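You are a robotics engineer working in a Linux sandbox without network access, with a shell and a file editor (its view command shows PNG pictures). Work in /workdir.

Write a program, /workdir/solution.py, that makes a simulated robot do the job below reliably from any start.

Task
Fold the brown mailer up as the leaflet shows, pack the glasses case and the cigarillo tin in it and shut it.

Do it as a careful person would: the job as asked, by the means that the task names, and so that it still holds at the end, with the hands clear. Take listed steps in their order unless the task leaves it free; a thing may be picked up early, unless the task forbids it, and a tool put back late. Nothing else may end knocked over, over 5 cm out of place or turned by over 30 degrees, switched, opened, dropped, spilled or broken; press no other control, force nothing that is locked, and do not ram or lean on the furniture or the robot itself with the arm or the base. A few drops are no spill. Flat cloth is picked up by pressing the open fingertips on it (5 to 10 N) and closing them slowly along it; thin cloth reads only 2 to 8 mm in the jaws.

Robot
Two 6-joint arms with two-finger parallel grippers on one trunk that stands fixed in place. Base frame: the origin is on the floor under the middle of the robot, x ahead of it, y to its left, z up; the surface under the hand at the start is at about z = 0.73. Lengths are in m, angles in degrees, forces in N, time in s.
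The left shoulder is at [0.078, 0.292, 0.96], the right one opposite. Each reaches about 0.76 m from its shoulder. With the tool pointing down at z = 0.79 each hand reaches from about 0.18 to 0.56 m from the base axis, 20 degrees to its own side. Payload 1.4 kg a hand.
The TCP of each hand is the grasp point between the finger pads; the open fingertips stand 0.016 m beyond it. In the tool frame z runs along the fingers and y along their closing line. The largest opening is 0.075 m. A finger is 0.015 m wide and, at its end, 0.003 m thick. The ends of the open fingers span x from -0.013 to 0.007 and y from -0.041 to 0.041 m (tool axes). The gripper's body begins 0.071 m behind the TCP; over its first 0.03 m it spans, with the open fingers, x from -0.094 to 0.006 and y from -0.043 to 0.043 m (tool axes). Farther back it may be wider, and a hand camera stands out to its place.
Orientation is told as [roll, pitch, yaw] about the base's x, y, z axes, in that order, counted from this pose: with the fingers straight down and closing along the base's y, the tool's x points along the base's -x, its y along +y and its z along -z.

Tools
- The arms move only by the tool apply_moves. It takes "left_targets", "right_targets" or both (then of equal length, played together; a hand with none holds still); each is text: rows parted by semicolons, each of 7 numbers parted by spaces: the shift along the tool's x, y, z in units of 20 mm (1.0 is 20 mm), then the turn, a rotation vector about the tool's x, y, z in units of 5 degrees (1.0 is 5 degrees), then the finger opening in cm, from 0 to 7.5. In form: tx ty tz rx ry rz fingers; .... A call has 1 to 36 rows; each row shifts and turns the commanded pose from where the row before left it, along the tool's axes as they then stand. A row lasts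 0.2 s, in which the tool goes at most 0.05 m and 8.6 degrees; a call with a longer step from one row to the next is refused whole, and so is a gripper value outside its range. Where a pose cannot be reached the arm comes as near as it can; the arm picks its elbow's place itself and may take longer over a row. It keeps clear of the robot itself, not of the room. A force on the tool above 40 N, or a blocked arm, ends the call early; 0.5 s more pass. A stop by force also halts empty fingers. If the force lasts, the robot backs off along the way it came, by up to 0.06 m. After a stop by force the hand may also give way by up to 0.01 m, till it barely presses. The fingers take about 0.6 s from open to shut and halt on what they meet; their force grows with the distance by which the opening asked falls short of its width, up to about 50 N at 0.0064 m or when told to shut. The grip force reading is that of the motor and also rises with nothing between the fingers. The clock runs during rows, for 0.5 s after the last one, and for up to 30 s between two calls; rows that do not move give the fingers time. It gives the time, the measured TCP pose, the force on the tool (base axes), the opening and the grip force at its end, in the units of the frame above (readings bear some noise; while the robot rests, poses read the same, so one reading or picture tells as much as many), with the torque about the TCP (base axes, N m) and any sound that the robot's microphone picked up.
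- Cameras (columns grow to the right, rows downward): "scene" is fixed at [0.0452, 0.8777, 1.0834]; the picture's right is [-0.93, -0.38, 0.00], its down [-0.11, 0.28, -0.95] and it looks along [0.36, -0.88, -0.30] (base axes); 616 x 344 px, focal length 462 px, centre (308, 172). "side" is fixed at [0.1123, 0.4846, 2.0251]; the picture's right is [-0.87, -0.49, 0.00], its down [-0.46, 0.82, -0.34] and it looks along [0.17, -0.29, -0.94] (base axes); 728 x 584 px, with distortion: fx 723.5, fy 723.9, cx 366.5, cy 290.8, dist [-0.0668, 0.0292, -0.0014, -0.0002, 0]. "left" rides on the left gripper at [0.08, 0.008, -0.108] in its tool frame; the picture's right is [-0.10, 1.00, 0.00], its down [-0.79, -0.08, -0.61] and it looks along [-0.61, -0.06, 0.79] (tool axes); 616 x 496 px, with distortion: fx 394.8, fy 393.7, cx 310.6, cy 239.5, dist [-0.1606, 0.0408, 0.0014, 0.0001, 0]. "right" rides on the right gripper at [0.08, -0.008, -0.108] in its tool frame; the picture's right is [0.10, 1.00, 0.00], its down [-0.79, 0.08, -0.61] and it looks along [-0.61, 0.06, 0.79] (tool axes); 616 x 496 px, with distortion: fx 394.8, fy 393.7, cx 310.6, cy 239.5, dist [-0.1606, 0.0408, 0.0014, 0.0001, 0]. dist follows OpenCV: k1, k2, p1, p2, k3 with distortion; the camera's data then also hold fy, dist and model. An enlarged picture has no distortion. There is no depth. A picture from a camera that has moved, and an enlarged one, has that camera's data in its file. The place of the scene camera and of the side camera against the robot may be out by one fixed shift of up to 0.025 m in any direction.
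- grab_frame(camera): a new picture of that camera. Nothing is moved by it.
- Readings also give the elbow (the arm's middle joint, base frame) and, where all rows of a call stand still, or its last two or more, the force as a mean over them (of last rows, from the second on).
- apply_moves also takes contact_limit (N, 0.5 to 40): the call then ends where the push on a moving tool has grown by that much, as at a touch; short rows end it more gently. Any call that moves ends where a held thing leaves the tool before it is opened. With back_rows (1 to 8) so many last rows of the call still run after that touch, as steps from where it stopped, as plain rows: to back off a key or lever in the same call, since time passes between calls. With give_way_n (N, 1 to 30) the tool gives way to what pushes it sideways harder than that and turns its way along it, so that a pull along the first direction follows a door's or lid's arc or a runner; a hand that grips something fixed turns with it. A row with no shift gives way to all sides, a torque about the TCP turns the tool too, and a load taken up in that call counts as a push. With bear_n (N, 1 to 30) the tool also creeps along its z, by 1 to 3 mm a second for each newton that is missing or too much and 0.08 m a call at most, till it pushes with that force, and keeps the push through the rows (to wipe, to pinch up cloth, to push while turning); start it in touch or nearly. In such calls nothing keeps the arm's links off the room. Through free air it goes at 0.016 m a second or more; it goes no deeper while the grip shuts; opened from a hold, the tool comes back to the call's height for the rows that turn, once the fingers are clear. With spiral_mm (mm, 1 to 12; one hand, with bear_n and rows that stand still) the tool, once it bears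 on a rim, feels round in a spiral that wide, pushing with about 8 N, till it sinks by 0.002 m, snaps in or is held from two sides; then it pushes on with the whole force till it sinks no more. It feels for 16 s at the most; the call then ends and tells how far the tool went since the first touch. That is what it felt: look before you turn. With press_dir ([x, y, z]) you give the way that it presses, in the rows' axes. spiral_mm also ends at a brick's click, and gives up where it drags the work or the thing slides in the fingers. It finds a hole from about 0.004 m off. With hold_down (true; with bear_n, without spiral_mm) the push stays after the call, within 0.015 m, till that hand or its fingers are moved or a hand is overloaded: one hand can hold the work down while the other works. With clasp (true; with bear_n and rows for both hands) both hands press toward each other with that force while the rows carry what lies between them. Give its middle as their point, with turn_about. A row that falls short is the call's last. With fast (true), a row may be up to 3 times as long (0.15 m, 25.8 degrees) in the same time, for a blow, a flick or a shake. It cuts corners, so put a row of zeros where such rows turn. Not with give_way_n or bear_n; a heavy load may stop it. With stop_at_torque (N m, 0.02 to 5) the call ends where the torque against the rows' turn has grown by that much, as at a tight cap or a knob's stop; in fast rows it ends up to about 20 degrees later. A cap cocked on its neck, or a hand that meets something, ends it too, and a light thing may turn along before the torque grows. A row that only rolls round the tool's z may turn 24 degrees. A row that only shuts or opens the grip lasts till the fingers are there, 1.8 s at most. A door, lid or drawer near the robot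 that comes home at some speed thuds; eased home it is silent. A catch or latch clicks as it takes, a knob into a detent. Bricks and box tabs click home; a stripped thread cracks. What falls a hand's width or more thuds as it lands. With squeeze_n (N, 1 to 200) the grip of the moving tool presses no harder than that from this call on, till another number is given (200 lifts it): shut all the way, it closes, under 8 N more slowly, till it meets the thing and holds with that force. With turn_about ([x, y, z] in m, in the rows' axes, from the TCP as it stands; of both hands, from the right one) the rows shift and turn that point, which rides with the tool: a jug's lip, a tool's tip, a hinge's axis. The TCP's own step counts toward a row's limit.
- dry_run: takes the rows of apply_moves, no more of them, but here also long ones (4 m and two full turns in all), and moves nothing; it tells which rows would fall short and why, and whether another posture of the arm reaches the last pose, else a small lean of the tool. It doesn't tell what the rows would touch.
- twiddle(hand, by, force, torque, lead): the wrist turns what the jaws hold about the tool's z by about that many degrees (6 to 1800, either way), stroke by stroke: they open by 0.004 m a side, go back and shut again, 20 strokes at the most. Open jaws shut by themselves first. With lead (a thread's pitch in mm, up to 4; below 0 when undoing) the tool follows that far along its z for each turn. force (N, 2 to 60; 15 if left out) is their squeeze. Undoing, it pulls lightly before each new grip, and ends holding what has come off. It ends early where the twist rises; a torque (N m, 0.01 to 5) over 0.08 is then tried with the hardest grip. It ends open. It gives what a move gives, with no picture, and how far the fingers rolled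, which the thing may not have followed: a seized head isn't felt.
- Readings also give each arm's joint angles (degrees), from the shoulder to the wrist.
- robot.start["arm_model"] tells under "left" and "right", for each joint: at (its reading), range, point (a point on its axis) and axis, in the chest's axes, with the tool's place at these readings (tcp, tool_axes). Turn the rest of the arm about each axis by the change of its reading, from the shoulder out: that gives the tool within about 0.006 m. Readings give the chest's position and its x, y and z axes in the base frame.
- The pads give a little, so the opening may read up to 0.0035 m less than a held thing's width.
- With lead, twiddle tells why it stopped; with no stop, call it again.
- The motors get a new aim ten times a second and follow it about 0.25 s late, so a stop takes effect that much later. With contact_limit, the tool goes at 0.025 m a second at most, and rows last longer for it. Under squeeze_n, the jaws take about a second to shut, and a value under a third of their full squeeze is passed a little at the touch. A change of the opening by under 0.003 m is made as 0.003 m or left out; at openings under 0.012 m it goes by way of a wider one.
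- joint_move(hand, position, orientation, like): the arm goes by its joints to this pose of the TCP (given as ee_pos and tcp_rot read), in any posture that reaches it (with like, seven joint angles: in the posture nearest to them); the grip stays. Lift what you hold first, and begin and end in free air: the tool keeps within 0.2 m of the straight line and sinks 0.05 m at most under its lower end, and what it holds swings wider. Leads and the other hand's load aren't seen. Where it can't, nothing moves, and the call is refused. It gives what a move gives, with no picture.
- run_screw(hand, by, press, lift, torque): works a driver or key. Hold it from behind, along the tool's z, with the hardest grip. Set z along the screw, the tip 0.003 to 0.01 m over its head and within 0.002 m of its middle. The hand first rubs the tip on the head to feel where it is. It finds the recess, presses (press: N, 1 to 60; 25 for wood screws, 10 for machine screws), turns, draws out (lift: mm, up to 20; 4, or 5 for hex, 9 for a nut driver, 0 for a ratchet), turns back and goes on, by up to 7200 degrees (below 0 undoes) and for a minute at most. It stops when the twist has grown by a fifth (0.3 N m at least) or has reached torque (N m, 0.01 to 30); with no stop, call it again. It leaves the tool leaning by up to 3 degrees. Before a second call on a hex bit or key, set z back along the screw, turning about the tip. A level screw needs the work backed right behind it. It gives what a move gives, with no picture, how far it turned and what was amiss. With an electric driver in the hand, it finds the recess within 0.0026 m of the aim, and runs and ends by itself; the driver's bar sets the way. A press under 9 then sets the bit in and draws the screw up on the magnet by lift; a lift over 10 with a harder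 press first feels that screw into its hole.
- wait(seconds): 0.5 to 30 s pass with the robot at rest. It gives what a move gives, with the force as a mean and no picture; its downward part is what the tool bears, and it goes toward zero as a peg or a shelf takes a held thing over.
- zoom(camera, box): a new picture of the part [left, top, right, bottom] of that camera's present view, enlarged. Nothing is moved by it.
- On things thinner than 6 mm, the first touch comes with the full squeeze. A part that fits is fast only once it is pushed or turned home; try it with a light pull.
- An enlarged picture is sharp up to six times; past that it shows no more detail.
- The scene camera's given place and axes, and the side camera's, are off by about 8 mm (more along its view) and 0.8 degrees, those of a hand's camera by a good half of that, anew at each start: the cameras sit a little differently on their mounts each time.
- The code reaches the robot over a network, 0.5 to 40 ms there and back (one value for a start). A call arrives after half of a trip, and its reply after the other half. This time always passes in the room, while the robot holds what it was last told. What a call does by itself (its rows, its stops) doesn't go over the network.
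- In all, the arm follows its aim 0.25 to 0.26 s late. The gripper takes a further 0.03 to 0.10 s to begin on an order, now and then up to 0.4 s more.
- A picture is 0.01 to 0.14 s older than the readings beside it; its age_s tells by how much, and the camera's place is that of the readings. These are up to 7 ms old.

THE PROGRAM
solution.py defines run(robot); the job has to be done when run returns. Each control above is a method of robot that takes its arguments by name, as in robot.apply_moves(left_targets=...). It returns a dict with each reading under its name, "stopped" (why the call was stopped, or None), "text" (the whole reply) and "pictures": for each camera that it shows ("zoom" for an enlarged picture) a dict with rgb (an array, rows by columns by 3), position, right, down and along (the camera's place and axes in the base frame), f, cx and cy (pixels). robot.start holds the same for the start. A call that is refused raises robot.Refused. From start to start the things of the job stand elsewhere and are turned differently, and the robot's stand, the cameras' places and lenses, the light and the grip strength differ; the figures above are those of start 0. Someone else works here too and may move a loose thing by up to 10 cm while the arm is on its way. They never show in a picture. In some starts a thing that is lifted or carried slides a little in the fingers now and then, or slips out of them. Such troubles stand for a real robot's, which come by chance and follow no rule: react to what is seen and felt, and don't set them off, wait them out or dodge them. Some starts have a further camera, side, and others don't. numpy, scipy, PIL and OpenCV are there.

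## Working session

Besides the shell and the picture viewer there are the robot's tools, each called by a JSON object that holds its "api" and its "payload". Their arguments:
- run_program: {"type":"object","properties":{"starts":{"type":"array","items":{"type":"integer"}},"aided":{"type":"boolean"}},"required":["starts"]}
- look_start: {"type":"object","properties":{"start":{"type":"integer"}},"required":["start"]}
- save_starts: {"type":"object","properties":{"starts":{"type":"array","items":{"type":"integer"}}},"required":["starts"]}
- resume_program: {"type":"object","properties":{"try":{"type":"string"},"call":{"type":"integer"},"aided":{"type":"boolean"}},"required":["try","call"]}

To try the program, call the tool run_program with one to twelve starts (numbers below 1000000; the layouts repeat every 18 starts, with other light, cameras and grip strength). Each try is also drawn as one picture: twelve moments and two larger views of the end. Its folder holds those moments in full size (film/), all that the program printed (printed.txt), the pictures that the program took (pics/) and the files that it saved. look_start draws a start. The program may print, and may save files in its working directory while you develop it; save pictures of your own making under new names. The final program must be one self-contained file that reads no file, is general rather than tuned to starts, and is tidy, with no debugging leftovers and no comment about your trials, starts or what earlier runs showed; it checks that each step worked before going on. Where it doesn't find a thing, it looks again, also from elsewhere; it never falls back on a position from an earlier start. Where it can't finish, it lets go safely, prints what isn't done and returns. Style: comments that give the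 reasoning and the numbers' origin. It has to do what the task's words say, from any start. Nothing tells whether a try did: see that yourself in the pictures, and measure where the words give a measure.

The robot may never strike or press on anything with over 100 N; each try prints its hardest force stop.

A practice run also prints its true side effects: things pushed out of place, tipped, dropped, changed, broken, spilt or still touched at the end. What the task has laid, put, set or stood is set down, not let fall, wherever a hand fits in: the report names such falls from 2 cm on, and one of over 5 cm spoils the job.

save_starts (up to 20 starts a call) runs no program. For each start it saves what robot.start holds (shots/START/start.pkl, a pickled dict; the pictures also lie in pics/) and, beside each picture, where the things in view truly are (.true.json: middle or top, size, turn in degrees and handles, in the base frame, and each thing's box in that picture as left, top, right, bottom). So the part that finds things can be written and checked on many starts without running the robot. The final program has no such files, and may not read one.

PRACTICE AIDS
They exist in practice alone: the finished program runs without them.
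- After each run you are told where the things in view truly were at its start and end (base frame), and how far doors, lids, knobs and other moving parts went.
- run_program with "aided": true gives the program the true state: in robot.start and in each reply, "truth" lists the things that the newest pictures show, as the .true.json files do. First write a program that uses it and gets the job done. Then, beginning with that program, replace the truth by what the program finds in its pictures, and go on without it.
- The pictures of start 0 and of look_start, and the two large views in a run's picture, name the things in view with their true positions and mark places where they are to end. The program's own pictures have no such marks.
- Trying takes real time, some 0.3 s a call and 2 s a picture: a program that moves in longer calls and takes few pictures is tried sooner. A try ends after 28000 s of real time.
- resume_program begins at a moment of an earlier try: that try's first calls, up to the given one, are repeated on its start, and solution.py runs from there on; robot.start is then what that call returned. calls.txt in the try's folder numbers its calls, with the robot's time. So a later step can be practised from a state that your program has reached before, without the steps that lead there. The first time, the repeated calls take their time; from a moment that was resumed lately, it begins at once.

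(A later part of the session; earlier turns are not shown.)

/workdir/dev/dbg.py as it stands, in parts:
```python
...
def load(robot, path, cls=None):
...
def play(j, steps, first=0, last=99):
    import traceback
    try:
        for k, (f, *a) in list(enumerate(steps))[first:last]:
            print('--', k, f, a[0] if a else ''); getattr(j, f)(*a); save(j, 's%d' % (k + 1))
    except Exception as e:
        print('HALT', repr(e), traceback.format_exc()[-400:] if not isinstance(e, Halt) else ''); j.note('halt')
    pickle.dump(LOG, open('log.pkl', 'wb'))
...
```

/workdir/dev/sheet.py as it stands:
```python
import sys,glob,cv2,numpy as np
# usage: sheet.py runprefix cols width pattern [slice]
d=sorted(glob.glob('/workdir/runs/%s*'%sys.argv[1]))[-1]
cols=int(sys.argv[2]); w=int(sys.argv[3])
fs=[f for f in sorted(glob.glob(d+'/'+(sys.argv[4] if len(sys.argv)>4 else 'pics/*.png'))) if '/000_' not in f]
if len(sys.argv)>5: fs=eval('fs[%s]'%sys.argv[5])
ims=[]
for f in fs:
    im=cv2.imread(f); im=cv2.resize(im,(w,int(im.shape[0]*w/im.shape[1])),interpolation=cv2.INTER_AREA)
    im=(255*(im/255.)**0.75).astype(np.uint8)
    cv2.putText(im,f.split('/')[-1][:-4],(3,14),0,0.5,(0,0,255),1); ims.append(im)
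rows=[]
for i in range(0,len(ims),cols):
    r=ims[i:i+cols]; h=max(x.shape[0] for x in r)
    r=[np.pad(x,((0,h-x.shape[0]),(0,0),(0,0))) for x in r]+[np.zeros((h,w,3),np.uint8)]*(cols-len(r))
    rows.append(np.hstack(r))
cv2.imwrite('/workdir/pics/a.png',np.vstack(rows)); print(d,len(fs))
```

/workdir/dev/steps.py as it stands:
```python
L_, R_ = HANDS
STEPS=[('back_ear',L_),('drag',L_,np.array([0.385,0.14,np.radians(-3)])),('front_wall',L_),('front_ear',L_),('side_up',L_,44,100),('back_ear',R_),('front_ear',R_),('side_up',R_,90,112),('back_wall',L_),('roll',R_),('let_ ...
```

```bash
cd /workdir && cat dev/arm.py dev/body.py dev/dbg.py
```

```text
STIFF = np.array([80, 80, 80, 10, 10, 10.0])
TIP = np.array([0, 0, 0.016])
HEEL = np.array([0.006, 0, -0.071])
SIDE = {'left': 1, 'right': -1}
OTHER = {'left': 'right', 'right': 'left'}
U, V = np.array([1.0, 0, 0]), np.array([0, 1.0, 0])
FREE = np.zeros(6)
Way = namedtuple('Way', 'p R grip force', defaults=[FREE])

Sweep = namedtuple('Sweep', 'spare true ordered')

def gap(a, b):
    if a.true is None or b.true is None: return 1.0
    return min(apart(a.true, b.true) - 0.008, apart(a.ordered, b.ordered) - 0.012)

class Halt(Exception):
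    pass

class Stopped(Halt):
    pass

def between(a, b, t):
    return Way(a.p + (b.p - a.p) * t, a.R @ rotmat(rotvec(a.R.T @ b.R) * t), b.grip, a.force + (b.force - a.force) * t)

def steps(a, b, step, deg):
    return int(np.ceil(max(np.linalg.norm(b.p - a.p) / step, np.degrees(np.linalg.norm(rotvec(a.R.T @ b.R))) / deg, np.linalg.norm(b.force - a.force) / 3, 0.5)))

def fill(first, ways, step, deg):
    out = []
    for a, b in zip([first] + ways, ways):
        n = steps(a, b, step, deg)
        out += [between(a, b, (i + 1) / n) for i in range(n)]
    return out

class Arm:
    def __init__(self, name, start, world):
        self.name, self.world, self.kin = name, world, world.kin[name]
        self.sync(start)
        self.play = np.zeros(6)
    def sync(self, r):
        h = self.name
        self.cmd = Way(np.array(r[h + '_ee_pos']), from_rpy(r[h + '_tcp_rot']), float(np.clip(r[h + '_opening'] * 100, 0, 7.5)))
        self.read(r)
        self.q_aim = self.q_true()
        self.aim = Way(*self.true(), self.cmd.grip)
    def read(self, r):
        h = self.name
        self.p_read, self.R_read = np.array(r[h + '_ee_pos']), from_rpy(r[h + '_tcp_rot'])
        q = np.radians(np.array(r[h + '_joint angles'])[[0, 1, 3, 4, 5, 6]])
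        self.q = self.kin.ik(self.p_read, self.R_read, q, 3)[0]
        self.lag = self.q - self.kin.ik(self.cmd.p, self.cmd.R, self.q, 8)[0]
        self.force, self.opening = np.array(r[h + '_ft_force']), r[h + '_opening']
    def q_true(self):
        return self.q + bend(self.kin, self.q, self.lag) + self.world.offset(self.name, self.q)
    def true(self):
        return self.kin.fk(self.q_true())[:2]
    def body(self):
        return Sweep(1, *[balls(self.kin, q, self.aim.grip) for q in (self.q_aim, self.order(self.q_aim, self.aim.force))])
    def command(self, way):
        """The pose to command so that the hand truly comes to this way point."""
        q, err = self.kin.ik(way.p, way.R, self.q_aim)
        if err > 0.004: raise Halt('the %s arm cannot reach %s' % (self.name, np.round(way.p, 3)))
        d = dead_band(self.kin, q)
        self.play = np.clip(self.play + 4 * (q - self.q_aim), -d, d)
        self.aim, self.q_aim = way, q
        return self.target()
    def order(self, q, force, play=0):
        lead = play + self.kin.jac(q)[2].T @ force / STIFF
        return q - self.world.offset(self.name, q - self.world.offset(self.name, q)) + lead + bend(self.kin, q, lead)
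    def target(self):
        q = self.order(self.q_aim, self.aim.force, self.play)
        p, R = self.kin.fk(np.clip(q, self.kin.lim[:, 0] + 0.01, self.kin.lim[:, 1] - 0.01))[:2]
        return Way(p, R, self.aim.grip)
    def row(self, way):
        a, self.cmd = self.cmd, way
        return ' '.join('%.5f' % x for x in [*(a.R.T @ (way.p - a.p) / 0.02), *(np.degrees(rotvec(a.R.T @ way.R)) / 5), way.grip])

class Rig:
    def __init__(self, robot):
        self.robot = robot
        s = self.last = robot.start
        chest = np.array(s['chest position'])
        self.world = World({h: Kin(s['arm_model'][h], chest) for h in HANDS})
        self.arm = {h: Arm(h, s, self.world) for h in HANDS}
    def B(self, *uvz):
        Rb, c = self.world.frame()
        return c + Rb @ np.ravel(uvz) / 1000
    def inB(self, p):
        Rb, c = self.world.frame()
        return (p - c) @ Rb * 1000
    def way(self, at, R, grip, force=(0, 0, 0), pad=0, tip=None):
        """The fingertips' lowest corner at a place of the box frame; pad = +-1 names one finger's pad."""
        Rb = self.world.frame()[0]
        if tip is None: tip = TIP + [np.clip(-0.04 * R[2, 0], -0.005, 0.004), pad * grip / 200, 0]
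        return Way(self.B(at) - Rb @ R @ tip, Rb @ R, grip, np.r_[Rb @ force, Rb @ np.cross(R @ tip, force)])
    def send(self, cmds, carrying=False, **kw):
        todo = [{h: c[min(i, len(c) - 1)] for h, c in cmds.items()} for i in range(max(map(len, cmds.values())))]
        while todo:
            seq, at = [], {h: self.arm[h].cmd for h in HANDS}
            for nxt in todo:
                m = max(steps(at[h], nxt[h], 0.049, 8.5) for h in nxt)
                seq += [{h: between(at[h], nxt[h], (k + 1) / m) for h in nxt} for k in range(m)]
                at = nxt
            idle = {h: self.arm[h].cmd for h in HANDS if h not in seq[0]}
            self.take(self.robot.apply_moves(**{h + '_targets': ';'.join(self.arm[h].row(s[h]) for s in seq[:36]) for h in seq[0]}, **kw))
            todo, why = seq[36:], self.last['stopped'] or ''.join(l for l in self.last['text'].split('\n') if 'out of reach' in l)
            if 'left the tool' in why and not carrying:
                # Card that slides between the jaws passes for a lost load; the stop has reset both commands.
                for a in self.arm.values(): a.cmd = Way(a.p_read, a.R_read, a.cmd.grip)
                todo = [{**idle, **s} for s in seq[int(re.search(r'row (\d+)', why).group(1)) - 1:]]
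            elif why:
                for a in self.arm.values(): a.sync(self.last)
                raise Stopped(why)
    def take(self, r):
        self.last = r
        for a in self.arm.values(): a.read(r)
    def move(self, ways, step=0.025, deg=7, rest=0, **kw):
        cmds = {}
        for h, w in ways.items():
            a = self.arm[h]
            out = [a.command(x) for x in fill(a.aim, w, step, deg)]
            cmds[h] = out + out[-1:] * rest
        self.send(cmds, **kw)
    def settle(self, h, tol=0.0015, tries=4):
        """Nudge the joints that rest short of their aim."""
        a = self.arm[h]
        for _ in range(tries):
            p, R = a.true()
            if np.linalg.norm(p - a.aim.p) < tol and np.linalg.norm(rotvec(R.T @ a.aim.R)) < 0.03: return
            e = a.q_aim - a.q_true()
            J = a.kin.jac(a.q_aim)[2]
            big = (np.linalg.norm(J[:3] * e, axis=0) > tol * 0.4) | (np.abs(e) > 0.015)
            d = dead_band(a.kin, a.q_aim)
            now = -a.lag - e / (1 + LAG_GAIN)
            push = np.where(np.sign(e) == np.sign(-a.lag), np.maximum(np.abs(a.lag), 0.8 * d), 0.8 * d) * np.sign(e)
            a.play = np.where(big, np.clip(push, -2 * d, 2 * d), now)
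            self.send({h: [a.target()]})
    def sweep(self, h, ways, card=False, q=None):
        """Where the arm would be along these way points, and its least spare room (m) to the joints' ends, the robot's beam and the card."""
        a = self.arm[h]
        kin = a.kin
        q = kin.guess(ways[0].p) if q is None else q
        least, bodies = 1.0, []
        for w in ways:
            q, err = kin.ik(w.p, w.R, q)
            if err > 0.001: return Sweep(-1 - err, None, None)
            both = q, a.order(q, w.force)
            bodies.append([balls(kin, x, w.grip) for x in both])
            for x, b in zip(both, bodies[-1]):
                ends = np.minimum(np.degrees(x - kin.lim[:, 0]) - [0, 0, 20, 2, 2, 1], np.degrees(kin.lim[:, 1] - x) - [0, 0, 6, 2, 2, 1])
                least = min(least, ends.min() * 0.002, off_box(b[:, :3], b[:, 3], *BEAM) - 0.008)
            if card: least = min(least, self.world.off_card(bodies[-1][0]))
        return Sweep(least, *[np.vstack(b) for b in zip(*bodies)])
    def room(self, h, ways, other=None, **kw):
        s = self.sweep(h, ways, **kw)
        return min(s.spare, gap(s, other or self.arm[OTHER[h]].body()))
    def best(self, h, options, plan, other=None, least=-0.006):
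        """The first option that leaves 15 mm to spare, else the roomiest."""
        found = []
        for o in options:
            found.append(self.room(h, plan(o), other))
            if found[-1] > 0.015: break
        if max(found) < least: raise Halt('the %s arm has no room to work (%.3f)' % (h, max(found)))
        self.note('best %.3f %s' % (max(found), options[int(np.argmax(found))]))
        return options[int(np.argmax(found))]
    def travel(self, h, to):
        """Through free air, by the lowest detour that keeps off the card and the other arm."""
        a = self.arm[h]
        start = a.aim._replace(force=FREE)
        back, aside = -self.world.frame()[0][:, 0], V * SIDE[h]
        top = max(start.p[2], to.p[2])
        found = []
        for shift in (0 * UP, 0.05 * UP, 0.1 * UP, 0.05 * (UP + back), 0.1 * (UP + aside), 0.1 * UP + 0.06 * back, 0.16 * UP + 0.06 * aside, 0.08 * UP + 0.2 * aside, 0.22 * UP + 0.1 * aside):
            via = [w._replace(p=np.r_[w.p[:2], top] + shift, grip=min(start.grip, to.grip)) for w in (start, to)] if shift.any() else []
            path = fill(start, via + [to], 0.02, 12)
            ends = min(self.room(h, [w], card=True, q=a.q_aim) for w in (start, to))
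            found.append((self.room(h, path, card=True, q=a.q_aim), via))
            if found[-1][0] >= min(0.012, ends - 0.001): break
        spare, via = max(found, key=lambda f: f[0])
        if spare < min(-0.005, ends - 0.005): raise Halt('no free way for the %s arm (%.3f)' % (h, spare))
        self.move({h: via + [to]}, step=0.04, deg=8)
    def shoot(self, name, box=None):
        r = self.robot.grab_frame(camera=name) if box is None else self.robot.zoom(camera=name, box=box)
        return self.shot(name, r['pictures'][name if box is None else 'zoom'])
    def shot(self, name, pic):
        v = View(pic)
        if name not in HANDS:
            return dict(name=name, view=v, R=v.R, p=v.p)
        a = self.arm[name]
        return dict(name=name, view=v, R=a.R_read.T @ v.R, p=a.R_read.T @ (v.p - a.p_read), q=a.q.copy(), bend=bend(a.kin, a.q, a.lag))
    def find_tips(self, shot):
        h = shot['name']; v = shot['view']; a = self.arm[h]
        half = APEX[1] - (0.075 - a.opening) / 2
        px = [tip_pixel(v, v.pix((APEX * [1, 0, 1] + [0, s * half, 0] - shot['p']) @ shot['R'])) for s in (-1, 1)]
        if px[0] is None or px[1] is None: return None
        r = v.rays(np.array(px)) @ v.R @ shot['R'].T
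        t = np.linalg.lstsq(np.stack([-r[0], r[1]], 1), [0, 2 * half, 0], rcond=None)[0]
        if np.linalg.norm(r[1] * t[1] - r[0] * t[0] - [0, 2 * half, 0]) > 0.002: return None
        return APEX * [1, 0, 1] - shot['p'] - (r[0] * t[0] + r[1] * t[1]) / 2

FINGER = np.array([(0, 1.5, 12, 5), (-1, 3, -2, 7), (-14, 3, -2, 7), (-2, 5, -18, 8), (-16, 5, -18, 8), (-30, 4, -18, 7), (-4, 8, -36, 11),
                   (-24, 8, -36, 10), (-46, 5, -36, 9)] + [(x, 12, -58, 14) for x in (-6, -25, -44, -63, -83)]) / 1000
PALM = np.array([(x, y, -77, 14) for x in (-8, -44, -80) for y in (-32, 0, 32)] + [(-44, 0, z, 31) for z in (-100, -125, -150, -175)]
                + [(-86, 0, -97, 18), (88, 0, -118, 26)] + [(x, 0, -116, 9) for x in (0, 18, 36, 54)]) / 1000
BEAM = np.array([[-0.2, -0.48, 0.78], [0.147, 0.48, 0.892]])

def balls(kin, q, grip):
    p, R, pts, axs = kin.fk(q)
    f = FINGER + [0, grip / 200, 0, 0]
    hand = np.vstack([f, f * [1, -1, 1, 1], PALM])
    arch = np.cross(unit(pts[3] - pts[2]), axs[2]) * 0.03
    out = axs[4] * np.sign(axs[4] @ (pts[4] - pts[3]))
    limb = [(*(pts[4] + out * 0.012), 0.035), (*(pts[4] + out * 0.034), 0.036), (*((pts[3] + pts[4]) / 2 + out * 0.035), 0.032), (*pts[3], 0.046), (*pts[2], 0.045)]
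    limb += [(*(pts[3] + (pts[2] - pts[3] + arch) * t), 0.033) for t in (0.17, 0.33, 0.5, 0.67, 0.83)]
    limb += [(*(pts[2] + (pts[1] - pts[2]) * t), 0.036) for t in (0.2, 0.4)]
    return np.vstack([np.column_stack([hand[:, :3] @ R.T + p, hand[:, 3]]), limb])

def apart(a, b):
    return (cdist(a[:, :3], b[:, :3]) - a[:, 3:] - b[:, 3]).min()

def off_box(centres, radii, low, high):
    return (np.linalg.norm(np.maximum(np.maximum(low - centres, centres - high), 0), axis=-1) - radii).min()

import pickle, os
np.set_printoptions(precision=1, suppress=True, linewidth=200)
def truth(r):
    return {t['name'].replace('brown mailer', '').strip() or 'box': t for t in r.get('truth', [])}
SHORT = {'front wall': 'front', 'back wall': 'back', 'lid': 'lid'}
for _s, _n in (('left', 'L'), ('right', 'R')):
    SHORT.update({_s + ' front ear': 'fear' + _n, _s + ' back ear': 'bear' + _n, _s + ' outer wall': 'outer' + _n, _s + ' wall top': 'top' + _n, _s + ' inner wall': 'inner' + _n, _s + ' lid wing': 'wing' + _n})
def tangles(r):
    return {SHORT.get(n, 'flap' if 'flap' in n else n): t['now'] for n, t in truth(r).items() if 'now' in t}
def angles(r):
    T = truth(r)
    s = ' '.join('%s=%.0f' % (n, a) for n, a in tangles(r).items() if abs(a) > 0.7)
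    if 'box' in T: s += ' box %s %s t%s' % (T['box']['centre'], T['box']['yaw'] + 90, T['box']['tilt'])
    return s
def zoom(robot, c, p, half):
    cam = robot.start['pictures'].get(c) or CAMS[c]; d = np.array(p) - cam['position']
    H, W = cam['rgb'].shape[:2]
    z = d @ cam['along']; x = cam['cx'] + cam['f'] * (d @ cam['right']) / z; y = cam['cy'] + cam['f'] * (d @ cam['down']) / z
    w = cam['f'] * half / z
    return robot.zoom(camera=c, box=[int(max(0, x - w * W / H)), int(max(0, y - w)), int(min(W, x + w * W / H)), int(min(H, y + w))])
CAMS = {}; LOG = []
class Counted:
    def __init__(self, robot, n=0): self._r, self.n, self.start, self.Refused = robot, n, robot.start, robot.Refused
    def __getattr__(self, k):
        def f(**kw):
            self.n += 1
            return getattr(self._r, k)(**kw)
        return f
def save(rig, name):
    r = rig.robot; rig.robot = None
    CAMS.update({c: p for c, p in r.start['pictures'].items() if c in ('scene', 'side')})
    pickle.dump(dict(n=r.n, cams=CAMS, last=rig.last, world={k: v for k, v in vars(rig.world).items() if k != 'kin'}, kin={h: vars(k) for h, k in rig.world.kin.items()},
                     arm={h: {k: tuple(v) if k in ('aim', 'cmd') else v for k, v in vars(a).items() if k not in ('world', 'kin')} for h, a in rig.arm.items()},
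                     extra={k: v for k, v in vars(rig).items() if k not in ('robot', 'last', 'world', 'arm')}), open('%s.pkl' % name, 'wb'))
    rig.robot = r
    print('SAVED', name, 'at call', r.n)
def load(robot, path, cls=None):
    d = pickle.load(open(path, 'rb'))
    rig = object.__new__(cls or Aided); rig.robot = Counted(robot, d['n']); rig.last = d['last']; CAMS.update(d['cams'])
    rig.robot.start = dict(robot.start, pictures=dict(CAMS))
    rig.world = object.__new__(World); vars(rig.world).update(d['world']); rig.world.kin = {}
    rig.arm = {}; vars(rig).update(d['extra'])
    for h in HANDS:
        k = rig.world.kin[h] = object.__new__(Kin); vars(k).update(d['kin'][h])
        a = rig.arm[h] = object.__new__(Arm); vars(a).update(d['arm'][h]); a.aim, a.cmd = Way(*a.aim[:3], np.r_[a.aim[3], 0, 0, 0][:6]), Way(*a.cmd[:3]); a.world, a.kin = rig.world, k
    return rig
class Aided(Job):
    pics = False
    def __init__(self, robot):
        Job.__init__(self, Counted(robot)); self.true_box()
    def take(self, r):
        old = {h: a.q.copy() for h, a in self.arm.items()}
        Job.take(self, r)
        for h, a in self.arm.items():
            LOG.append((h, r['time_s'], old[h], a.q.copy(), a.lag.copy(), a.play.copy(), a.aim.force.copy(), a.q_aim - a.q_true(), gravity_torque(a.kin, a.q)))
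    def true_box(self):
        T = truth(self.last); W = self.world
        if 'box' in T:
            W.x[W.at['box']] = [*T['box']['centre'][:2], np.radians(T['box']['yaw'] + 90)]
            for k, sd in enumerate((0.0005, 0.0005, 0.005)): W.loosen(W.at['box'].start + k, sd, keep=False)
        for n, v in tangles(self.last).items():
            if n in HINGES: W.set_fold(n, v, 0.3)
    def look(self, h, tips=False):
        self.true_box(); W = self.world
        s = self.shoot(h); t = self.find_tips(s) if tips else None
        if t is not None: self.tips[h].append(t); W.mount[h] = np.median(self.tips[h], 0)
        f = W.update(s, tries=6 if tips else 1)
        if tips: print('  look', h, None if t is None else t * 1000, f['good'], f['seen'], '%.1f' % f['cost'], np.degrees(W.x[W.at[h]]), np.degrees(W.local[h]))
        self.true_box()
    def note(self, tag):
        print('%5.1f #%d %s | %s | %s' % (self.last['time_s'], self.robot.n, tag, self.changes(), ' '.join('%s F%s' % (self.inB(a.true()[0] + a.true()[1] @ TIP).round(), a.force.round()) for a in self.arm.values())))
        if self.pics and tag[:4] not in ('pair', 'best', 'let ', 'lift'): zoom(self.robot, 'scene', self.B(20, 0, 50), 0.16)
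    def changes(self):
        old = getattr(self, 'shown', {}); new = {n: a for n, a in tangles(self.last).items() if abs(a - old.get(n, 0)) > 0.9}; self.shown = {**old, **new}
        b = truth(self.last).get('box')
        return ' '.join('%s=%.0f' % x for x in new.items()) + (' box %.0f %.0f %.0f t%.0f' % (b['centre'][0] * 1000, b['centre'][1] * 1000, b['yaw'] + 90, b['tilt']) if b else '')
    def calib(self):
        self.tips = {h: [] for h in HANDS}
        z = FREE
        self.move({'left': [Way(np.array([0.27, 0.5, 0.98]), turn(UP, 30) @ R0, 7.5, z)], 'right': [Way(np.array([0.3, -0.35, 0.98]), R0, 7.5, z)]}, step=0.04, deg=8)
        for h, sg in SIDE.items():
            home = self.arm[h].aim
            for u, v, zz, yaw, tilt in ((60, 100, 150, 0, 0), (20, 120, 100, -60, 20), (60, 60, 100, 50, 10)):
                p = self.B(u, sg * v, zz)
                out = unit(np.r_[(p - [0.06, sg * 0.3, 0])[:2], 0])
                far = np.linalg.norm((p - [0.06, sg * 0.3, 0])[:2])
                R = turn(np.cross(out, UP), tilt + max(0, far - 0.42) * 200) @ turn(UP, np.degrees(np.arctan2(out[1], out[0])) + sg * yaw) @ R0
                self.move({h: [Way(p, R, 7.5, z)]}, rest=2, step=0.04, deg=8)
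                self.look(h, True)
            self.move({h: [home]}, step=0.04, deg=8)
def play(j, steps, first=0, last=99):
    import traceback
    try:
        for k, (f, *a) in list(enumerate(steps))[first:last]:
            print('--', k, f, a[0] if a else ''); getattr(j, f)(*a); save(j, 's%d' % (k + 1))
    except Exception as e:
        print('HALT', repr(e), traceback.format_exc()[-400:] if not isinstance(e, Halt) else ''); j.note('halt')
    pickle.dump(LOG, open('log.pkl', 'wb'))
L_, R_ = HANDS
def show(j, h, tag, pad=0):
    a = j.arm[h]; p, Rt = a.true(); tip = TIP + [0, pad * a.opening / 2, 0]
    print('%5.1f #%d' % (j.last['time_s'], j.robot.n), tag, angles(j.last), 'pad', j.inB(p + Rt @ tip), 'aim', j.inB(a.aim.p + a.aim.R @ tip), 'lag', np.degrees(a.lag), 'F', a.force @ j.world.frame()[0])
```

```bash
cd /workdir/dev && cat > e22.py <<'E'
def run(robot):
    j = load(robot, '/workdir/runs/039_start2/s11.pkl')
    j.pics = True
    play(j, STEPS, 11, 13)
E
./mk.sh base.py vis.py body.py est.py arm.py job.py dbg.py steps.py e22.py; cat est.py vis.py
```

```text
HINGES = NAMES[1:]
def _moves(hinge, name):
    while name is not None and name != hinge:
        name = PANELS[name]['parent']
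    return name == hinge
CARRIES = np.array([[_moves(h, n) for n in NAMES] for h in HINGES])
BOUNDS = [np.array([[*f(PANELS[n]['poly'], 0), z] for n in NAMES]) for f, z in ((np.min, -HALF), (np.max, HALF))]
APEX = np.array([0.006, 0.039, 0.0135])
LAG_GAIN = np.array([0.3, 0.1, 0.08, 0.17, 0.2, 0.2])
FLEX = 0.05

def gravity_torque(kin, q):
    p, R, pts, axs = kin.fk(q)
    hand = p + R @ [-0.044, 0, -0.13]
    loads = [(1.0, hand, 6), (0.6, pts[3], 3), (0.6, (pts[2] + pts[3]) / 2, 3), (1.0, (pts[1] + pts[2]) / 2, 2)]
    tau = np.zeros(6)
    for m, c, n in loads:
        d = c - pts[:n]
        tau[:n] += 9.8 * m * (d[:, 0] * axs[:n, 1] - d[:, 1] * axs[:n, 0])
    return tau

def dead_band(kin, q):
    return np.radians([0.4, 0.15 + 0.13 * abs(gravity_torque(kin, q)[1]), 0.75, 0.7, 0.65, 0.6])

def bend(kin, q, lag):
    d = 1.3 * dead_band(kin, q)
    return FLEX * lag + (LAG_GAIN - FLEX) * np.clip(lag, -d, d)

def tip_pixel(view, guess):
    x, y = np.round(guess).astype(int)
    win = cv2.resize(view.im[y - 40:y + 50, x - 45:x + 45].mean(-1), None, fx=4, fy=4, interpolation=cv2.INTER_CUBIC)
    dark, light = np.percentile(win[240:], 10), np.percentile(win[:160], 25)
    if light < dark * 1.5 + 8: return None
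    n, lab, st, _ = cv2.connectedComponentsWithStats((win < (dark + light) / 2).astype(np.uint8))
    k = [i for i in range(1, n) if st[i, 1] + st[i, 3] == 360 and st[i, 4] > 3000]
    if len(k) != 1 or st[k[0], 1] < 8: return None
    rows, cols = np.nonzero(lab == k[0])
    top = rows < rows.min() + 24
    if not 300 < top.sum() < 1400: return None
    return np.array([cols[top].mean() + 0.5, rows[top].mean() + 0.5]) / 4 - 0.5 + [x - 45, y - 40]

class World:
    def __init__(self, kin):
        self.kin = kin
        self.at, x, s = {}, [], []
        def add(name, mean, sd):
            self.at[name] = slice(len(x), len(x) + len(sd)); x.extend(mean); s.extend(sd)
        for h in HANDS:
            add(h, np.radians([0] * 6 + [0, 0.1, 1, 1]), np.radians([1, 1.3, 1.5, 1.7, 1.7, 2, 0.1, 0.2, 0.7, 0.7]))
            add(h + ' cam', [0] * 3, np.radians([0.5] * 3))
        for c in ('scene', 'side'):
            add(c, [0] * 6, [0.015] * 3 + [0.015] * 3)
        add('box', [0] * 3, [0.1, 0.1, 0.5])
        add('fold', [0] * len(HINGES), [1e-3] * len(HINGES))
        add('play', [0] * 6, [1] * 6)
        self.x, self.P = np.array(x, float), np.diag(np.array(s) ** 2)
        self.mount = {h: np.zeros(3) for h in HANDS}
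        self.local = {h: np.zeros(6) for h in HANDS}
    def basis(self, h, q):
        tau = gravity_torque(self.kin[h], q) - [0, 8, 4.5, 0, 0, 0]
        return np.hstack([np.eye(6), np.diag(tau)[:, 1:5]])
    def offset(self, h, q):
        return self.basis(h, q) @ self.x[self.at[h]] + self.local[h]
    def frame(self, x=None):
        bx, by, a = (self.x if x is None else x)[self.at['box']]
        return rotmat(UP * a), np.array([bx, by, TABLE])
    def angles(self, x=None):
        return dict(zip(HINGES, np.degrees((self.x if x is None else x)[self.at['fold']])))
    def panels(self, x=None, folds={}):
        Rb, c = self.frame(x)
        Rs, ts = fold({**self.angles(x), **folds})
        return Rb @ Rs, ts @ Rb.T + c
    def off_card(self, b, folds={}, only=None):
        Rs, ts = self.panels(None, folds)
        k = [NAMES.index(n) for n in only or NAMES]
        local = np.einsum('kji,nkj->nki', Rs[k], b[:, None, :3] - ts[k])
        return min(off_box(local, b[:, 3:], BOUNDS[0][k], BOUNDS[1][k]), 1 if only else (b[:, 2] - b[:, 3]).min() - TABLE)
    def set_fold(self, name, deg, sd):
        i = self.at['fold'].start + HINGES.index(name)
        self.x[i] = np.radians(deg)
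        self.loosen(i, np.radians(sd), keep=False)
    def loosen(self, i, sd, keep=True):
        if not keep:
            self.P[i, :] = 0; self.P[:, i] = 0
        self.P[i, i] += sd ** 2
    def camera(self, shot, x):
        """Camera pose, and its twist (shift of its place, turn) per state variable."""
        A = np.zeros((6, len(x)))
        name = shot['name']
        if name in HANDS:
            Bq = self.basis(name, shot['q'])
            q = shot['q'] + shot['bend'] + Bq @ x[self.at[name]] + x[self.at['play']]
            p, R, pts, axs = self.kin[name].fk(q)
            D = rotmat(x[self.at[name + ' cam']])
            tip = APEX * [1, 0, 1]
            pc = p + R @ (tip + D @ (shot['p'] + self.mount[name] - tip))
            J = np.vstack([np.cross(axs, pc - pts).T, axs.T])
            A[:, self.at[name]] = J @ Bq
            A[:, self.at['play']] = J
            A[:, self.at[name + ' cam']] = np.vstack([np.cross(R.T, pc - p - R @ tip).T, R])
            return R @ D @ shot['R'], pc, A
        d = x[self.at[name]]
        A[:, self.at[name]] = np.eye(6)
        return rotmat(d[3:]) @ shot['R'], shot['p'] + d[:3], A
    def edges(self, shot, x, sel):
        """Pixels, outward normals and Jacobian along the normals of the model's edge points."""
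        v = shot['view']
        Rc, pc, A = self.camera(shot, x)
        Rs, ts = self.panels(x)
        i = EDGE_I[sel]
        face = np.sign(np.sum(Rs[:, :, 2] * (pc - ts), 1))
        P = np.einsum('nij,nj->ni', Rs[i], EDGE_P[sel] + np.outer(face[i] * HALF, UP)) + ts[i]
        T = np.einsum('nij,nj->ni', Rs[i], EDGE_T[sel])
        N = np.cross(T, Rs[i][:, :, 2])
        C = (P - pc) @ Rc
        a = v.pix(C)
        G = np.stack([(v.pix(C + 1e-5 * Rc[k]) - a) / 1e-5 for k in range(3)], -1)
        t = np.einsum('nij,nj->ni', G, T)
        n = np.stack([t[:, 1], -t[:, 0]], 1) / (np.linalg.norm(t, axis=1)[:, None] + 1e-9)
        g = np.einsum('ni,nij->nj', n, G)
        flip = np.where(np.sum(g * N, 1) < 0, -1, 1)[:, None]
        n, g = n * flip, g * flip
        J = -np.hstack([g, np.cross(P - pc, g)]) @ A
        c = self.frame(x)[1]
        J[:, self.at['box']] = np.column_stack([g[:, :2], np.cross(P - c, g)[:, 2]])
        M = np.cross(P, g)
        for k, hname in enumerate(HINGES):
            ax = Rs[k + 1] @ PANELS[hname]['axis']; piv = Rs[k + 1] @ PANELS[hname]['at'] + ts[k + 1]
            J[:, self.at['fold'].start + k] = CARRIES[k][i] * (M @ ax - g @ np.cross(ax, piv))
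        ok = (C[:, 2] > 0.03) & (np.abs(C[:, :2]).max(1) < C[:, 2]) & (a > 5).all(1) & (a < v.size - 5).all(1)
        return a, n, J, ok, P
    def fit(self, shot, x0, ranges):
        v = shot['view']
        sel = np.nonzero(EDGE_CUT)[0]
        x = x0.copy()
        Pi = np.linalg.inv(self.P)
        for reach in ranges:
            a, n, J, ok, _ = self.edges(shot, x, sel)
            s = np.arange(-reach - 2, reach + 2.1)
            px = a[:, None] + s[None, :, None] * n[:, None]
            k = v.sample(v.warm, px)
            g = (k[:, :-4] + 1.5 * k[:, 1:-3] - 1.5 * k[:, 3:-1] - k[:, 4:]) / 2.5
            g[v.sample(shot['mask'], px)[:, 2:-2] > 0] = 0
            j = np.clip((g * np.exp(-0.5 * (s[2:-2] / reach) ** 2)).argmax(1), 1, g.shape[1] - 2)
            i = np.arange(len(j))
            d = s[2:-2][j] + np.clip(0.5 * (g[i, j - 1] - g[i, j + 1]) / np.minimum(g[i, j - 1] - 2 * g[i, j] + g[i, j + 1], -1e-6), -1, 1)
            ok &= g[i, j] > 0.04
            dx = np.zeros(len(x)); sc = max(0.7, reach / 4)
            for _ in range(4):
                r = d - J @ dx
                w = ok / (1 + (r / sc) ** 2) ** 2 / sc ** 2 / 8
                H = J.T @ (J * w[:, None]) + Pi
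                dx = np.linalg.solve(H, J.T @ (w * d) - Pi @ (x - self.x))
            x += dx
        good = ok & (np.abs(d - J @ dx) < 1.5)
        return dict(x=x, H=H, good=int(good.sum()), seen=int(ok.sum()), cost=(x - self.x) @ Pi @ (x - self.x))
    def update(self, shot, tries=6, seed=0):
        v = shot['view']
        m = ((v.im.mean(-1) < 75) & (v.warm < 0.12)).astype(np.uint8)
        shot['mask'] = cv2.dilate(cv2.morphologyEx(m, cv2.MORPH_OPEN, np.ones((9, 9), np.uint8)), np.ones((9, 9), np.uint8)).astype(np.float32)
        pl = self.at['play']
        self.x[pl] = 0
        for i, sd in zip(range(pl.start, pl.stop), np.radians([0.15, 0.2, 0.2, 0.3, 0.35, 0.35])):
            self.loosen(i, sd, keep=False)
        rng = np.random.default_rng(seed)
        L = np.linalg.cholesky(self.P + 1e-14 * np.eye(len(self.x)))
        best = None
        for k in range(tries):
            f = self.fit(shot, self.x + (k > 0) * L @ rng.normal(size=len(self.x)), (40, 30, 20, 12, 8, 5, 4, 3)[(k == 0) * 2:])
            if best is None or f['good'] - f['cost'] > best['good'] - best['cost']: best = f
        if best['good'] > 50:
            self.x, self.P = best['x'], np.linalg.inv(best['H'])
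            self.P = (self.P + self.P.T) / 2
            if shot['name'] in HANDS: self.local[shot['name']] = self.x[pl].copy()
        return best

# ---- mailer model (mm, flat blank frame: u toward the lid, v to the left)
def _mirror(half):
    return half + [(u, -v) for u, v in half[::-1]]

def _blank():
    P = {}
    P['base'] = (None, None, None, [(-59, -98), (59, -98), (59, 98), (-59, 98)])
    P['front'] = ('base', (-59, 0), (0, 1), _mirror([(-116, 0.1), (-118.5, 7), (-127, 11), (-127, 95), (-59, 95)]))
    P['back'] = ('base', (59, 0), (0, -1), _mirror([(127, 95), (59, 95)]))
    P['lid'] = ('back', (127, 0), (0, -1), _mirror([(241.5, 87.5), (127, 87.5)]))
    P['flap'] = ('lid', (241.5, 0), (0, -1), _mirror([(302.5, 60), (300.5, 69.5), (296, 76), (289, 80.5), (281, 82), (241.5, 82)]))
    ear = [(62.3, 95), (62.3, 145.3), (66, 149.3), (108.7, 149.3), (122.7, 124.5), (124.5, 95)]
    for n, s in (('L', 1), ('R', -1)):
        def add(name, parent, v, pts):
            P[name + n] = (parent, (0, s * v), (s, 0), [(a, s * b) for a, b in pts])
        add('fear', 'front', 95, [(-u, v) for u, v in ear])
        add('bear', 'back', 95, ear)
        add('outer', 'base', 98.2, [(59, 98.2), (60.5, 104), (60.5, 166.3), (-60.5, 166.3), (-60.5, 104), (-59, 98.2)])
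        add('top', 'outer' + n, 166.3, [(56.2, 166.3), (56, 173), (-56, 173), (-56.2, 166.3)])
        add('inner', 'top' + n, 173, [(56, 173), (53, 238.3), (-53, 238.3), (-56, 173)])
        add('wing', 'lid', 87.5, [(129.8, 87.5), (131.2, 97), (135, 106), (141, 115), (151.4, 126), (164.8, 136.7), (178, 145.3), (213.5, 145.3), (234.6, 87.5)])
    out = {}
    for name, (parent, at, axis, pts) in P.items():
        pts = np.array(pts, float) / 1000
        if np.sum(pts[:, 0] * np.roll(pts[:, 1], -1) - pts[:, 1] * np.roll(pts[:, 0], -1)) < 0:
            pts = pts[::-1]
        out[name] = dict(parent=parent, poly=pts, at=None if at is None else np.array([*at, 0]) / 1000,
                         axis=None if axis is None else np.array([*axis, 0.0]))
    return out

PANELS = _blank()
NAMES = list(PANELS)
HALF = 0.0015
TABLE = 0.73

def inside(poly, p):
    a, b = poly, np.roll(poly, -1, 0)
    x, y = p[:, :1], p[:, 1:2]
    cross = ((a[:, 1] > y) != (b[:, 1] > y)) & (x < a[:, 0] + (y - a[:, 1]) * (b[:, 0] - a[:, 0]) / (b[:, 1] - a[:, 1] + 1e-12))
    return cross.sum(1) % 2 == 1

def _edge_points(gap=0.004):
    pts, tan, idx, cut = [], [], [], []
    for i, name in enumerate(NAMES):
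        loops = [PANELS[name]['poly']]
        if name == 'base':
            for su in (1, -1):
                for sv in (1, -1):
                    u, v = sorted([su * 0.0185, su * 0.0435]), sorted([sv * 0.089, sv * 0.094])
                    loops.append(np.array([(u[0], v[0]), (u[0], v[1]), (u[1], v[1]), (u[1], v[0])]))
        for k, loop in enumerate(loops):
            for a, b in zip(loop, np.roll(loop, -1, 0)):
                length = np.linalg.norm(b - a)
                if length < 0.0045: continue
                n = max(1, int(length / gap))
                t = (b - a) / length
                p = a + np.outer((np.arange(n) + 0.5) / n, b - a)
                beyond = p + 0.0008 * np.array([t[1], -t[0]])
                free = np.ones(n, bool)
                if k == 0:
                    for o in NAMES: free &= ~inside(PANELS[o]['poly'], beyond)
                pts += list(p); tan += [t] * n; idx += [i] * n; cut += list(free)
    z = np.zeros((len(pts), 1))
    return np.hstack([pts, z]), np.hstack([tan, z]), np.array(idx), np.array(cut)

EDGE_P, EDGE_T, EDGE_I, EDGE_CUT = _edge_points()

def fold(ang):
    """Rotation and shift of every panel from the flat blank's frame to the box frame (mid-plane at z=0)."""
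    Rs, ts = {}, {}
    for name, p in PANELS.items():
        if p['parent'] is None:
            Rs[name], ts[name] = np.eye(3), np.array([0, 0, HALF])
        else:
            H = rotmat(p['axis'] * np.radians(ang.get(name, 0.0)))
            Rp = Rs[p['parent']]
            Rs[name], ts[name] = Rp @ H, ts[p['parent']] + Rp @ (p['at'] - H @ p['at'])
    return np.array([Rs[n] for n in NAMES]), np.array([ts[n] for n in NAMES])

class View:
    def __init__(self, pic):
        self.rgb = pic['rgb']
        u, _, vt = np.linalg.svd(np.array([pic['right'], pic['down'], pic['along']], float).T)
        self.R, self.p = u @ vt, np.array(pic['position'], float)
        self.f = np.array([pic['f'], pic.get('fy', pic['f'])], float)
        self.c = np.array([pic['cx'], pic['cy']], float)
        self.dist = np.array(pic.get('dist', np.zeros(5)), float)
        self.size = np.array(self.rgb.shape[1::-1])
        im = cv2.GaussianBlur(self.rgb.astype(np.float32), (0, 0), 0.7)
        self.im = im
        self.warm = (im[..., 0] - im[..., 2]) / (im[..., 0] + im[..., 2] + 25)
    def pix(self, C):
        """Pixels of points in the camera's frame."""
        xy = C[..., :2] / np.maximum(C[..., 2:], 1e-3)
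        x, y = xy[..., 0], xy[..., 1]
        r2 = np.minimum(x * x + y * y, 1.6)
        k1, k2, p1, p2, k3 = self.dist
        g = 1 + r2 * (k1 + r2 * (k2 + r2 * k3))
        d = np.stack([x * g + 2 * p1 * x * y + p2 * (r2 + 2 * x * x), y * g + p1 * (r2 + 2 * y * y) + 2 * p2 * x * y], -1)
        return d * self.f + self.c - 0.5
    def project(self, P):
        return self.pix((np.asarray(P) - self.p) @ self.R)
    def rays(self, px):
        K = np.array([[self.f[0], 0, self.c[0] - 0.5], [0, self.f[1], self.c[1] - 0.5], [0, 0, 1]])
        xy = cv2.undistortPointsIter(np.asarray(px, float).reshape(-1, 1, 2), K, self.dist, None, None, (3, 20, 1e-6))[:, 0]
        return np.hstack([xy, np.ones((len(xy), 1))]) @ self.R.T
    def on_plane(self, px, z):
        d = self.rays(px)
        return self.p + d * ((z - self.p[2]) / d[:, 2:])
    def sample(self, img, px):
        px = px.astype(np.float32)
        return cv2.remap(img, px[..., 0], px[..., 1], cv2.INTER_LINEAR, borderMode=cv2.BORDER_REPLICATE)
```

{"api": "resume_program", "payload": {"try": "039_start2", "call": 218, "aided": true}}

```text
start 2: the program ran to its end; ended at 341 s after 12 calls; force stops 0; side effects: parcel right inner is still touched; parcel left back ear is still touched; picture: runs/040_start2/film.png
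truly, at the start (base frame, m): brown mailer middle [0.346, 0.14, 0.731], turned -106.0 degrees; glasses case middle [0.405, -0.208, 0.748], turned -117.0 degrees; brown mailer inside top [0.35, 0.138, 0.733], turned -106.0 degrees; cigarillo tin middle [0.483, -0.248, 0.747], turned -117.0 degrees; brown mailer left outer wall middle [0.383, 0.267, 0.731], turned to -0.0 degrees (shut 90.0, open 0.0); brown mailer front wall middle [0.257, 0.165, 0.731], turned to 0.0 degrees (shut 90.0, open 0.0); brown mailer left front ear middle [0.291, 0.281, 0.731], turned to -0.0 degrees (shut 90.0, open 0.0); brown mailer back wall middle [0.435, 0.114, 0.731], turned to -0.0 degrees (shut 90.0, open 0.0); brown mailer left wall top middle [0.393, 0.303, 0.731], turned to 0.0 degrees (shut 90.0, open 0.0); brown mailer left back ear middle [0.468, 0.231, 0.731], turned to 0.0 degrees (shut 90.0, open 0.0); brown mailer left inner wall middle [0.403, 0.338, 0.731], turned to 0.0 degrees (shut 90.0, open 0.0); brown mailer right outer wall middle [0.309, 0.012, 0.731], turned to -0.0 degrees (shut 90.0, open 0.0); brown mailer right front ear middle [0.224, 0.048, 0.731], turned to -0.0 degrees (shut 90.0, open 0.0); brown mailer right back ear middle [0.4, -0.002, 0.731], turned to 0.0 degrees (shut 90.0, open 0.0); brown mailer lid middle [0.523, 0.088, 0.731], turned to -0.0 degrees (shut 90.0, open 0.0); brown mailer left lid wing middle [0.554, 0.196, 0.731], turned to 0.0 degrees (shut 90.0, open 0.0)
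truly, at the end (base frame, m): brown mailer middle [0.385, 0.148, 0.731], turned -70.0 degrees; glasses case middle [0.405, -0.208, 0.748], turned -117.0 degrees; brown mailer inside top [0.388, 0.149, 0.733], turned -70.0 degrees; cigarillo tin middle [0.483, -0.248, 0.747], turned -117.0 degrees; brown mailer right inner wall middle [0.403, 0.095, 0.795], turned to 64.3 degrees (shut 90.0, open 0.0); brown mailer left back ear middle [0.397, 0.263, 0.771], turned to 67.6 degrees (shut 90.0, open 0.0); brown mailer right wall top middle [0.415, 0.063, 0.802], turned to 37.4 degrees (shut 90.0, open 0.0); brown mailer left front ear middle [0.318, 0.227, 0.767], turned to 84.8 degrees (shut 90.0, open 0.0); brown mailer left outer wall middle [0.34, 0.273, 0.731], turned to 0.0 degrees (shut 90.0, open 0.0); brown mailer front wall middle [0.326, 0.127, 0.765], turned to 84.5 degrees (shut 90.0, open 0.0); brown mailer right front ear middle [0.356, 0.064, 0.765], turned to 165.0 degrees (shut 90.0, open 0.0); brown mailer left wall top middle [0.328, 0.307, 0.734], turned to 40.4 degrees (shut 90.0, open 0.0); brown mailer right outer wall middle [0.417, 0.058, 0.766], turned to 95.0 degrees (shut 90.0, open 0.0); brown mailer left inner wall middle [0.32, 0.331, 0.76], turned to 6.7 degrees (shut 90.0, open 0.0); brown mailer right back ear middle [0.461, 0.092, 0.77], turned to 129.0 degrees (shut 90.0, open 0.0); brown mailer back wall middle [0.453, 0.172, 0.763], turned to 65.9 degrees (shut 90.0, open 0.0)
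truly, parts that move: brown mailer left outer wall turns from 90 (shut) to 0 (open) degrees: -0 at the start, -0 to 49.1 on the way, 0 at the end; brown mailer front wall turns from 90 (shut) to 0 (open) degrees: 0 at the start, 0 to 149.3 on the way, 84.5 at the end; brown mailer left front ear turns from 90 (shut) to 0 (open) degrees: -0 at the start, -35.1 to 153.1 on the way, 84.8 at the end; brown mailer back wall turns from 90 (shut) to 0 (open) degrees: -0 at the start, -0.4 to 91.2 on the way, 65.9 at the end; brown mailer left wall top turns from 90 (shut) to 0 (open) degrees: 0 at the start, 0 to 77.4 on the way, 40.4 at the end; brown mailer left back ear turns from 90 (shut) to 0 (open) degrees: 0 at the start, 0 to 102.1 on the way, 67.6 at the end; brown mailer left inner wall turns from 90 (shut) to 0 (open) degrees: 0 at the start, 0 to 19.5 on the way, 6.7 at the end; brown mailer right outer wall turns from 90 (shut) to 0 (open) degrees: -0 at the start, -0 to 95 on the way, 95 at the end
-- 11 raise_side left
321.0 #218 pair 0.016 (0, 30, 40) hold [ -8. -27.   5.] [  2. -22.  58.] |  box 382 145 -1 t0 | [-14.  91.  93.] F[ 2.  0. -0.] [-35. -94.  67.] F[ 1.  2. -0.]
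334.1 #223 under | innerR=59 topL=37 outerL=-0 topR=42 innerL=6 front=85 fearR=165 outerR=95 bearR=128 back=65 box 385 148 20 t0 | [  2. 157.  14.] F[-1.  5.  2.] [  1. -17.  55.] F[-4. -7. 35.]
338.6 #225 over | innerR=63 bearL=102 topR=39 topL=40 box 385 148 20 t0 | [-8. 85. 57.] F[ 1.  1. -2.] [  1. -18.  54.] F[-5. -9. 35.]
340.5 #228 rest | innerR=64 bearL=68 topR=38 innerL=7 back=66 box 385 148 20 t0 | [ 24. 113.  58.] F[-9. -0. 13.] [ -9. -18.  54.] F[-5. -6. 36.]
SAVED s12 at call 229
-- 12 roll left
HALT Halt('no room for both arms (-1.000)') 
340.5 #229 halt |  box 385 148 20 t0 | [ 24. 113.  58.] F[-9. -0. 13.] [ -9. -18.  54.] F[-5. -6. 36.]
```

```bash
cd /workdir && cat runs/040_start2/calls.txt | tail -15; python3 dev/sheet.py 040 3 520 'pics/*.png' '0:9'
```

```text
216 321.0 s apply_moves
217 321.0 s grab_frame
218 321.1 s zoom
219 325.7 s apply_moves
220 326.6 s apply_moves
221 328.9 s apply_moves
222 332.7 s apply_moves
223 334.1 s apply_moves
224 334.1 s zoom
225 338.6 s apply_moves
226 338.6 s zoom
227 340.5 s apply_moves
228 340.5 s grab_frame
229 340.5 s zoom
230 340.7 s zoom
/workdir/runs/040_start2 6
```

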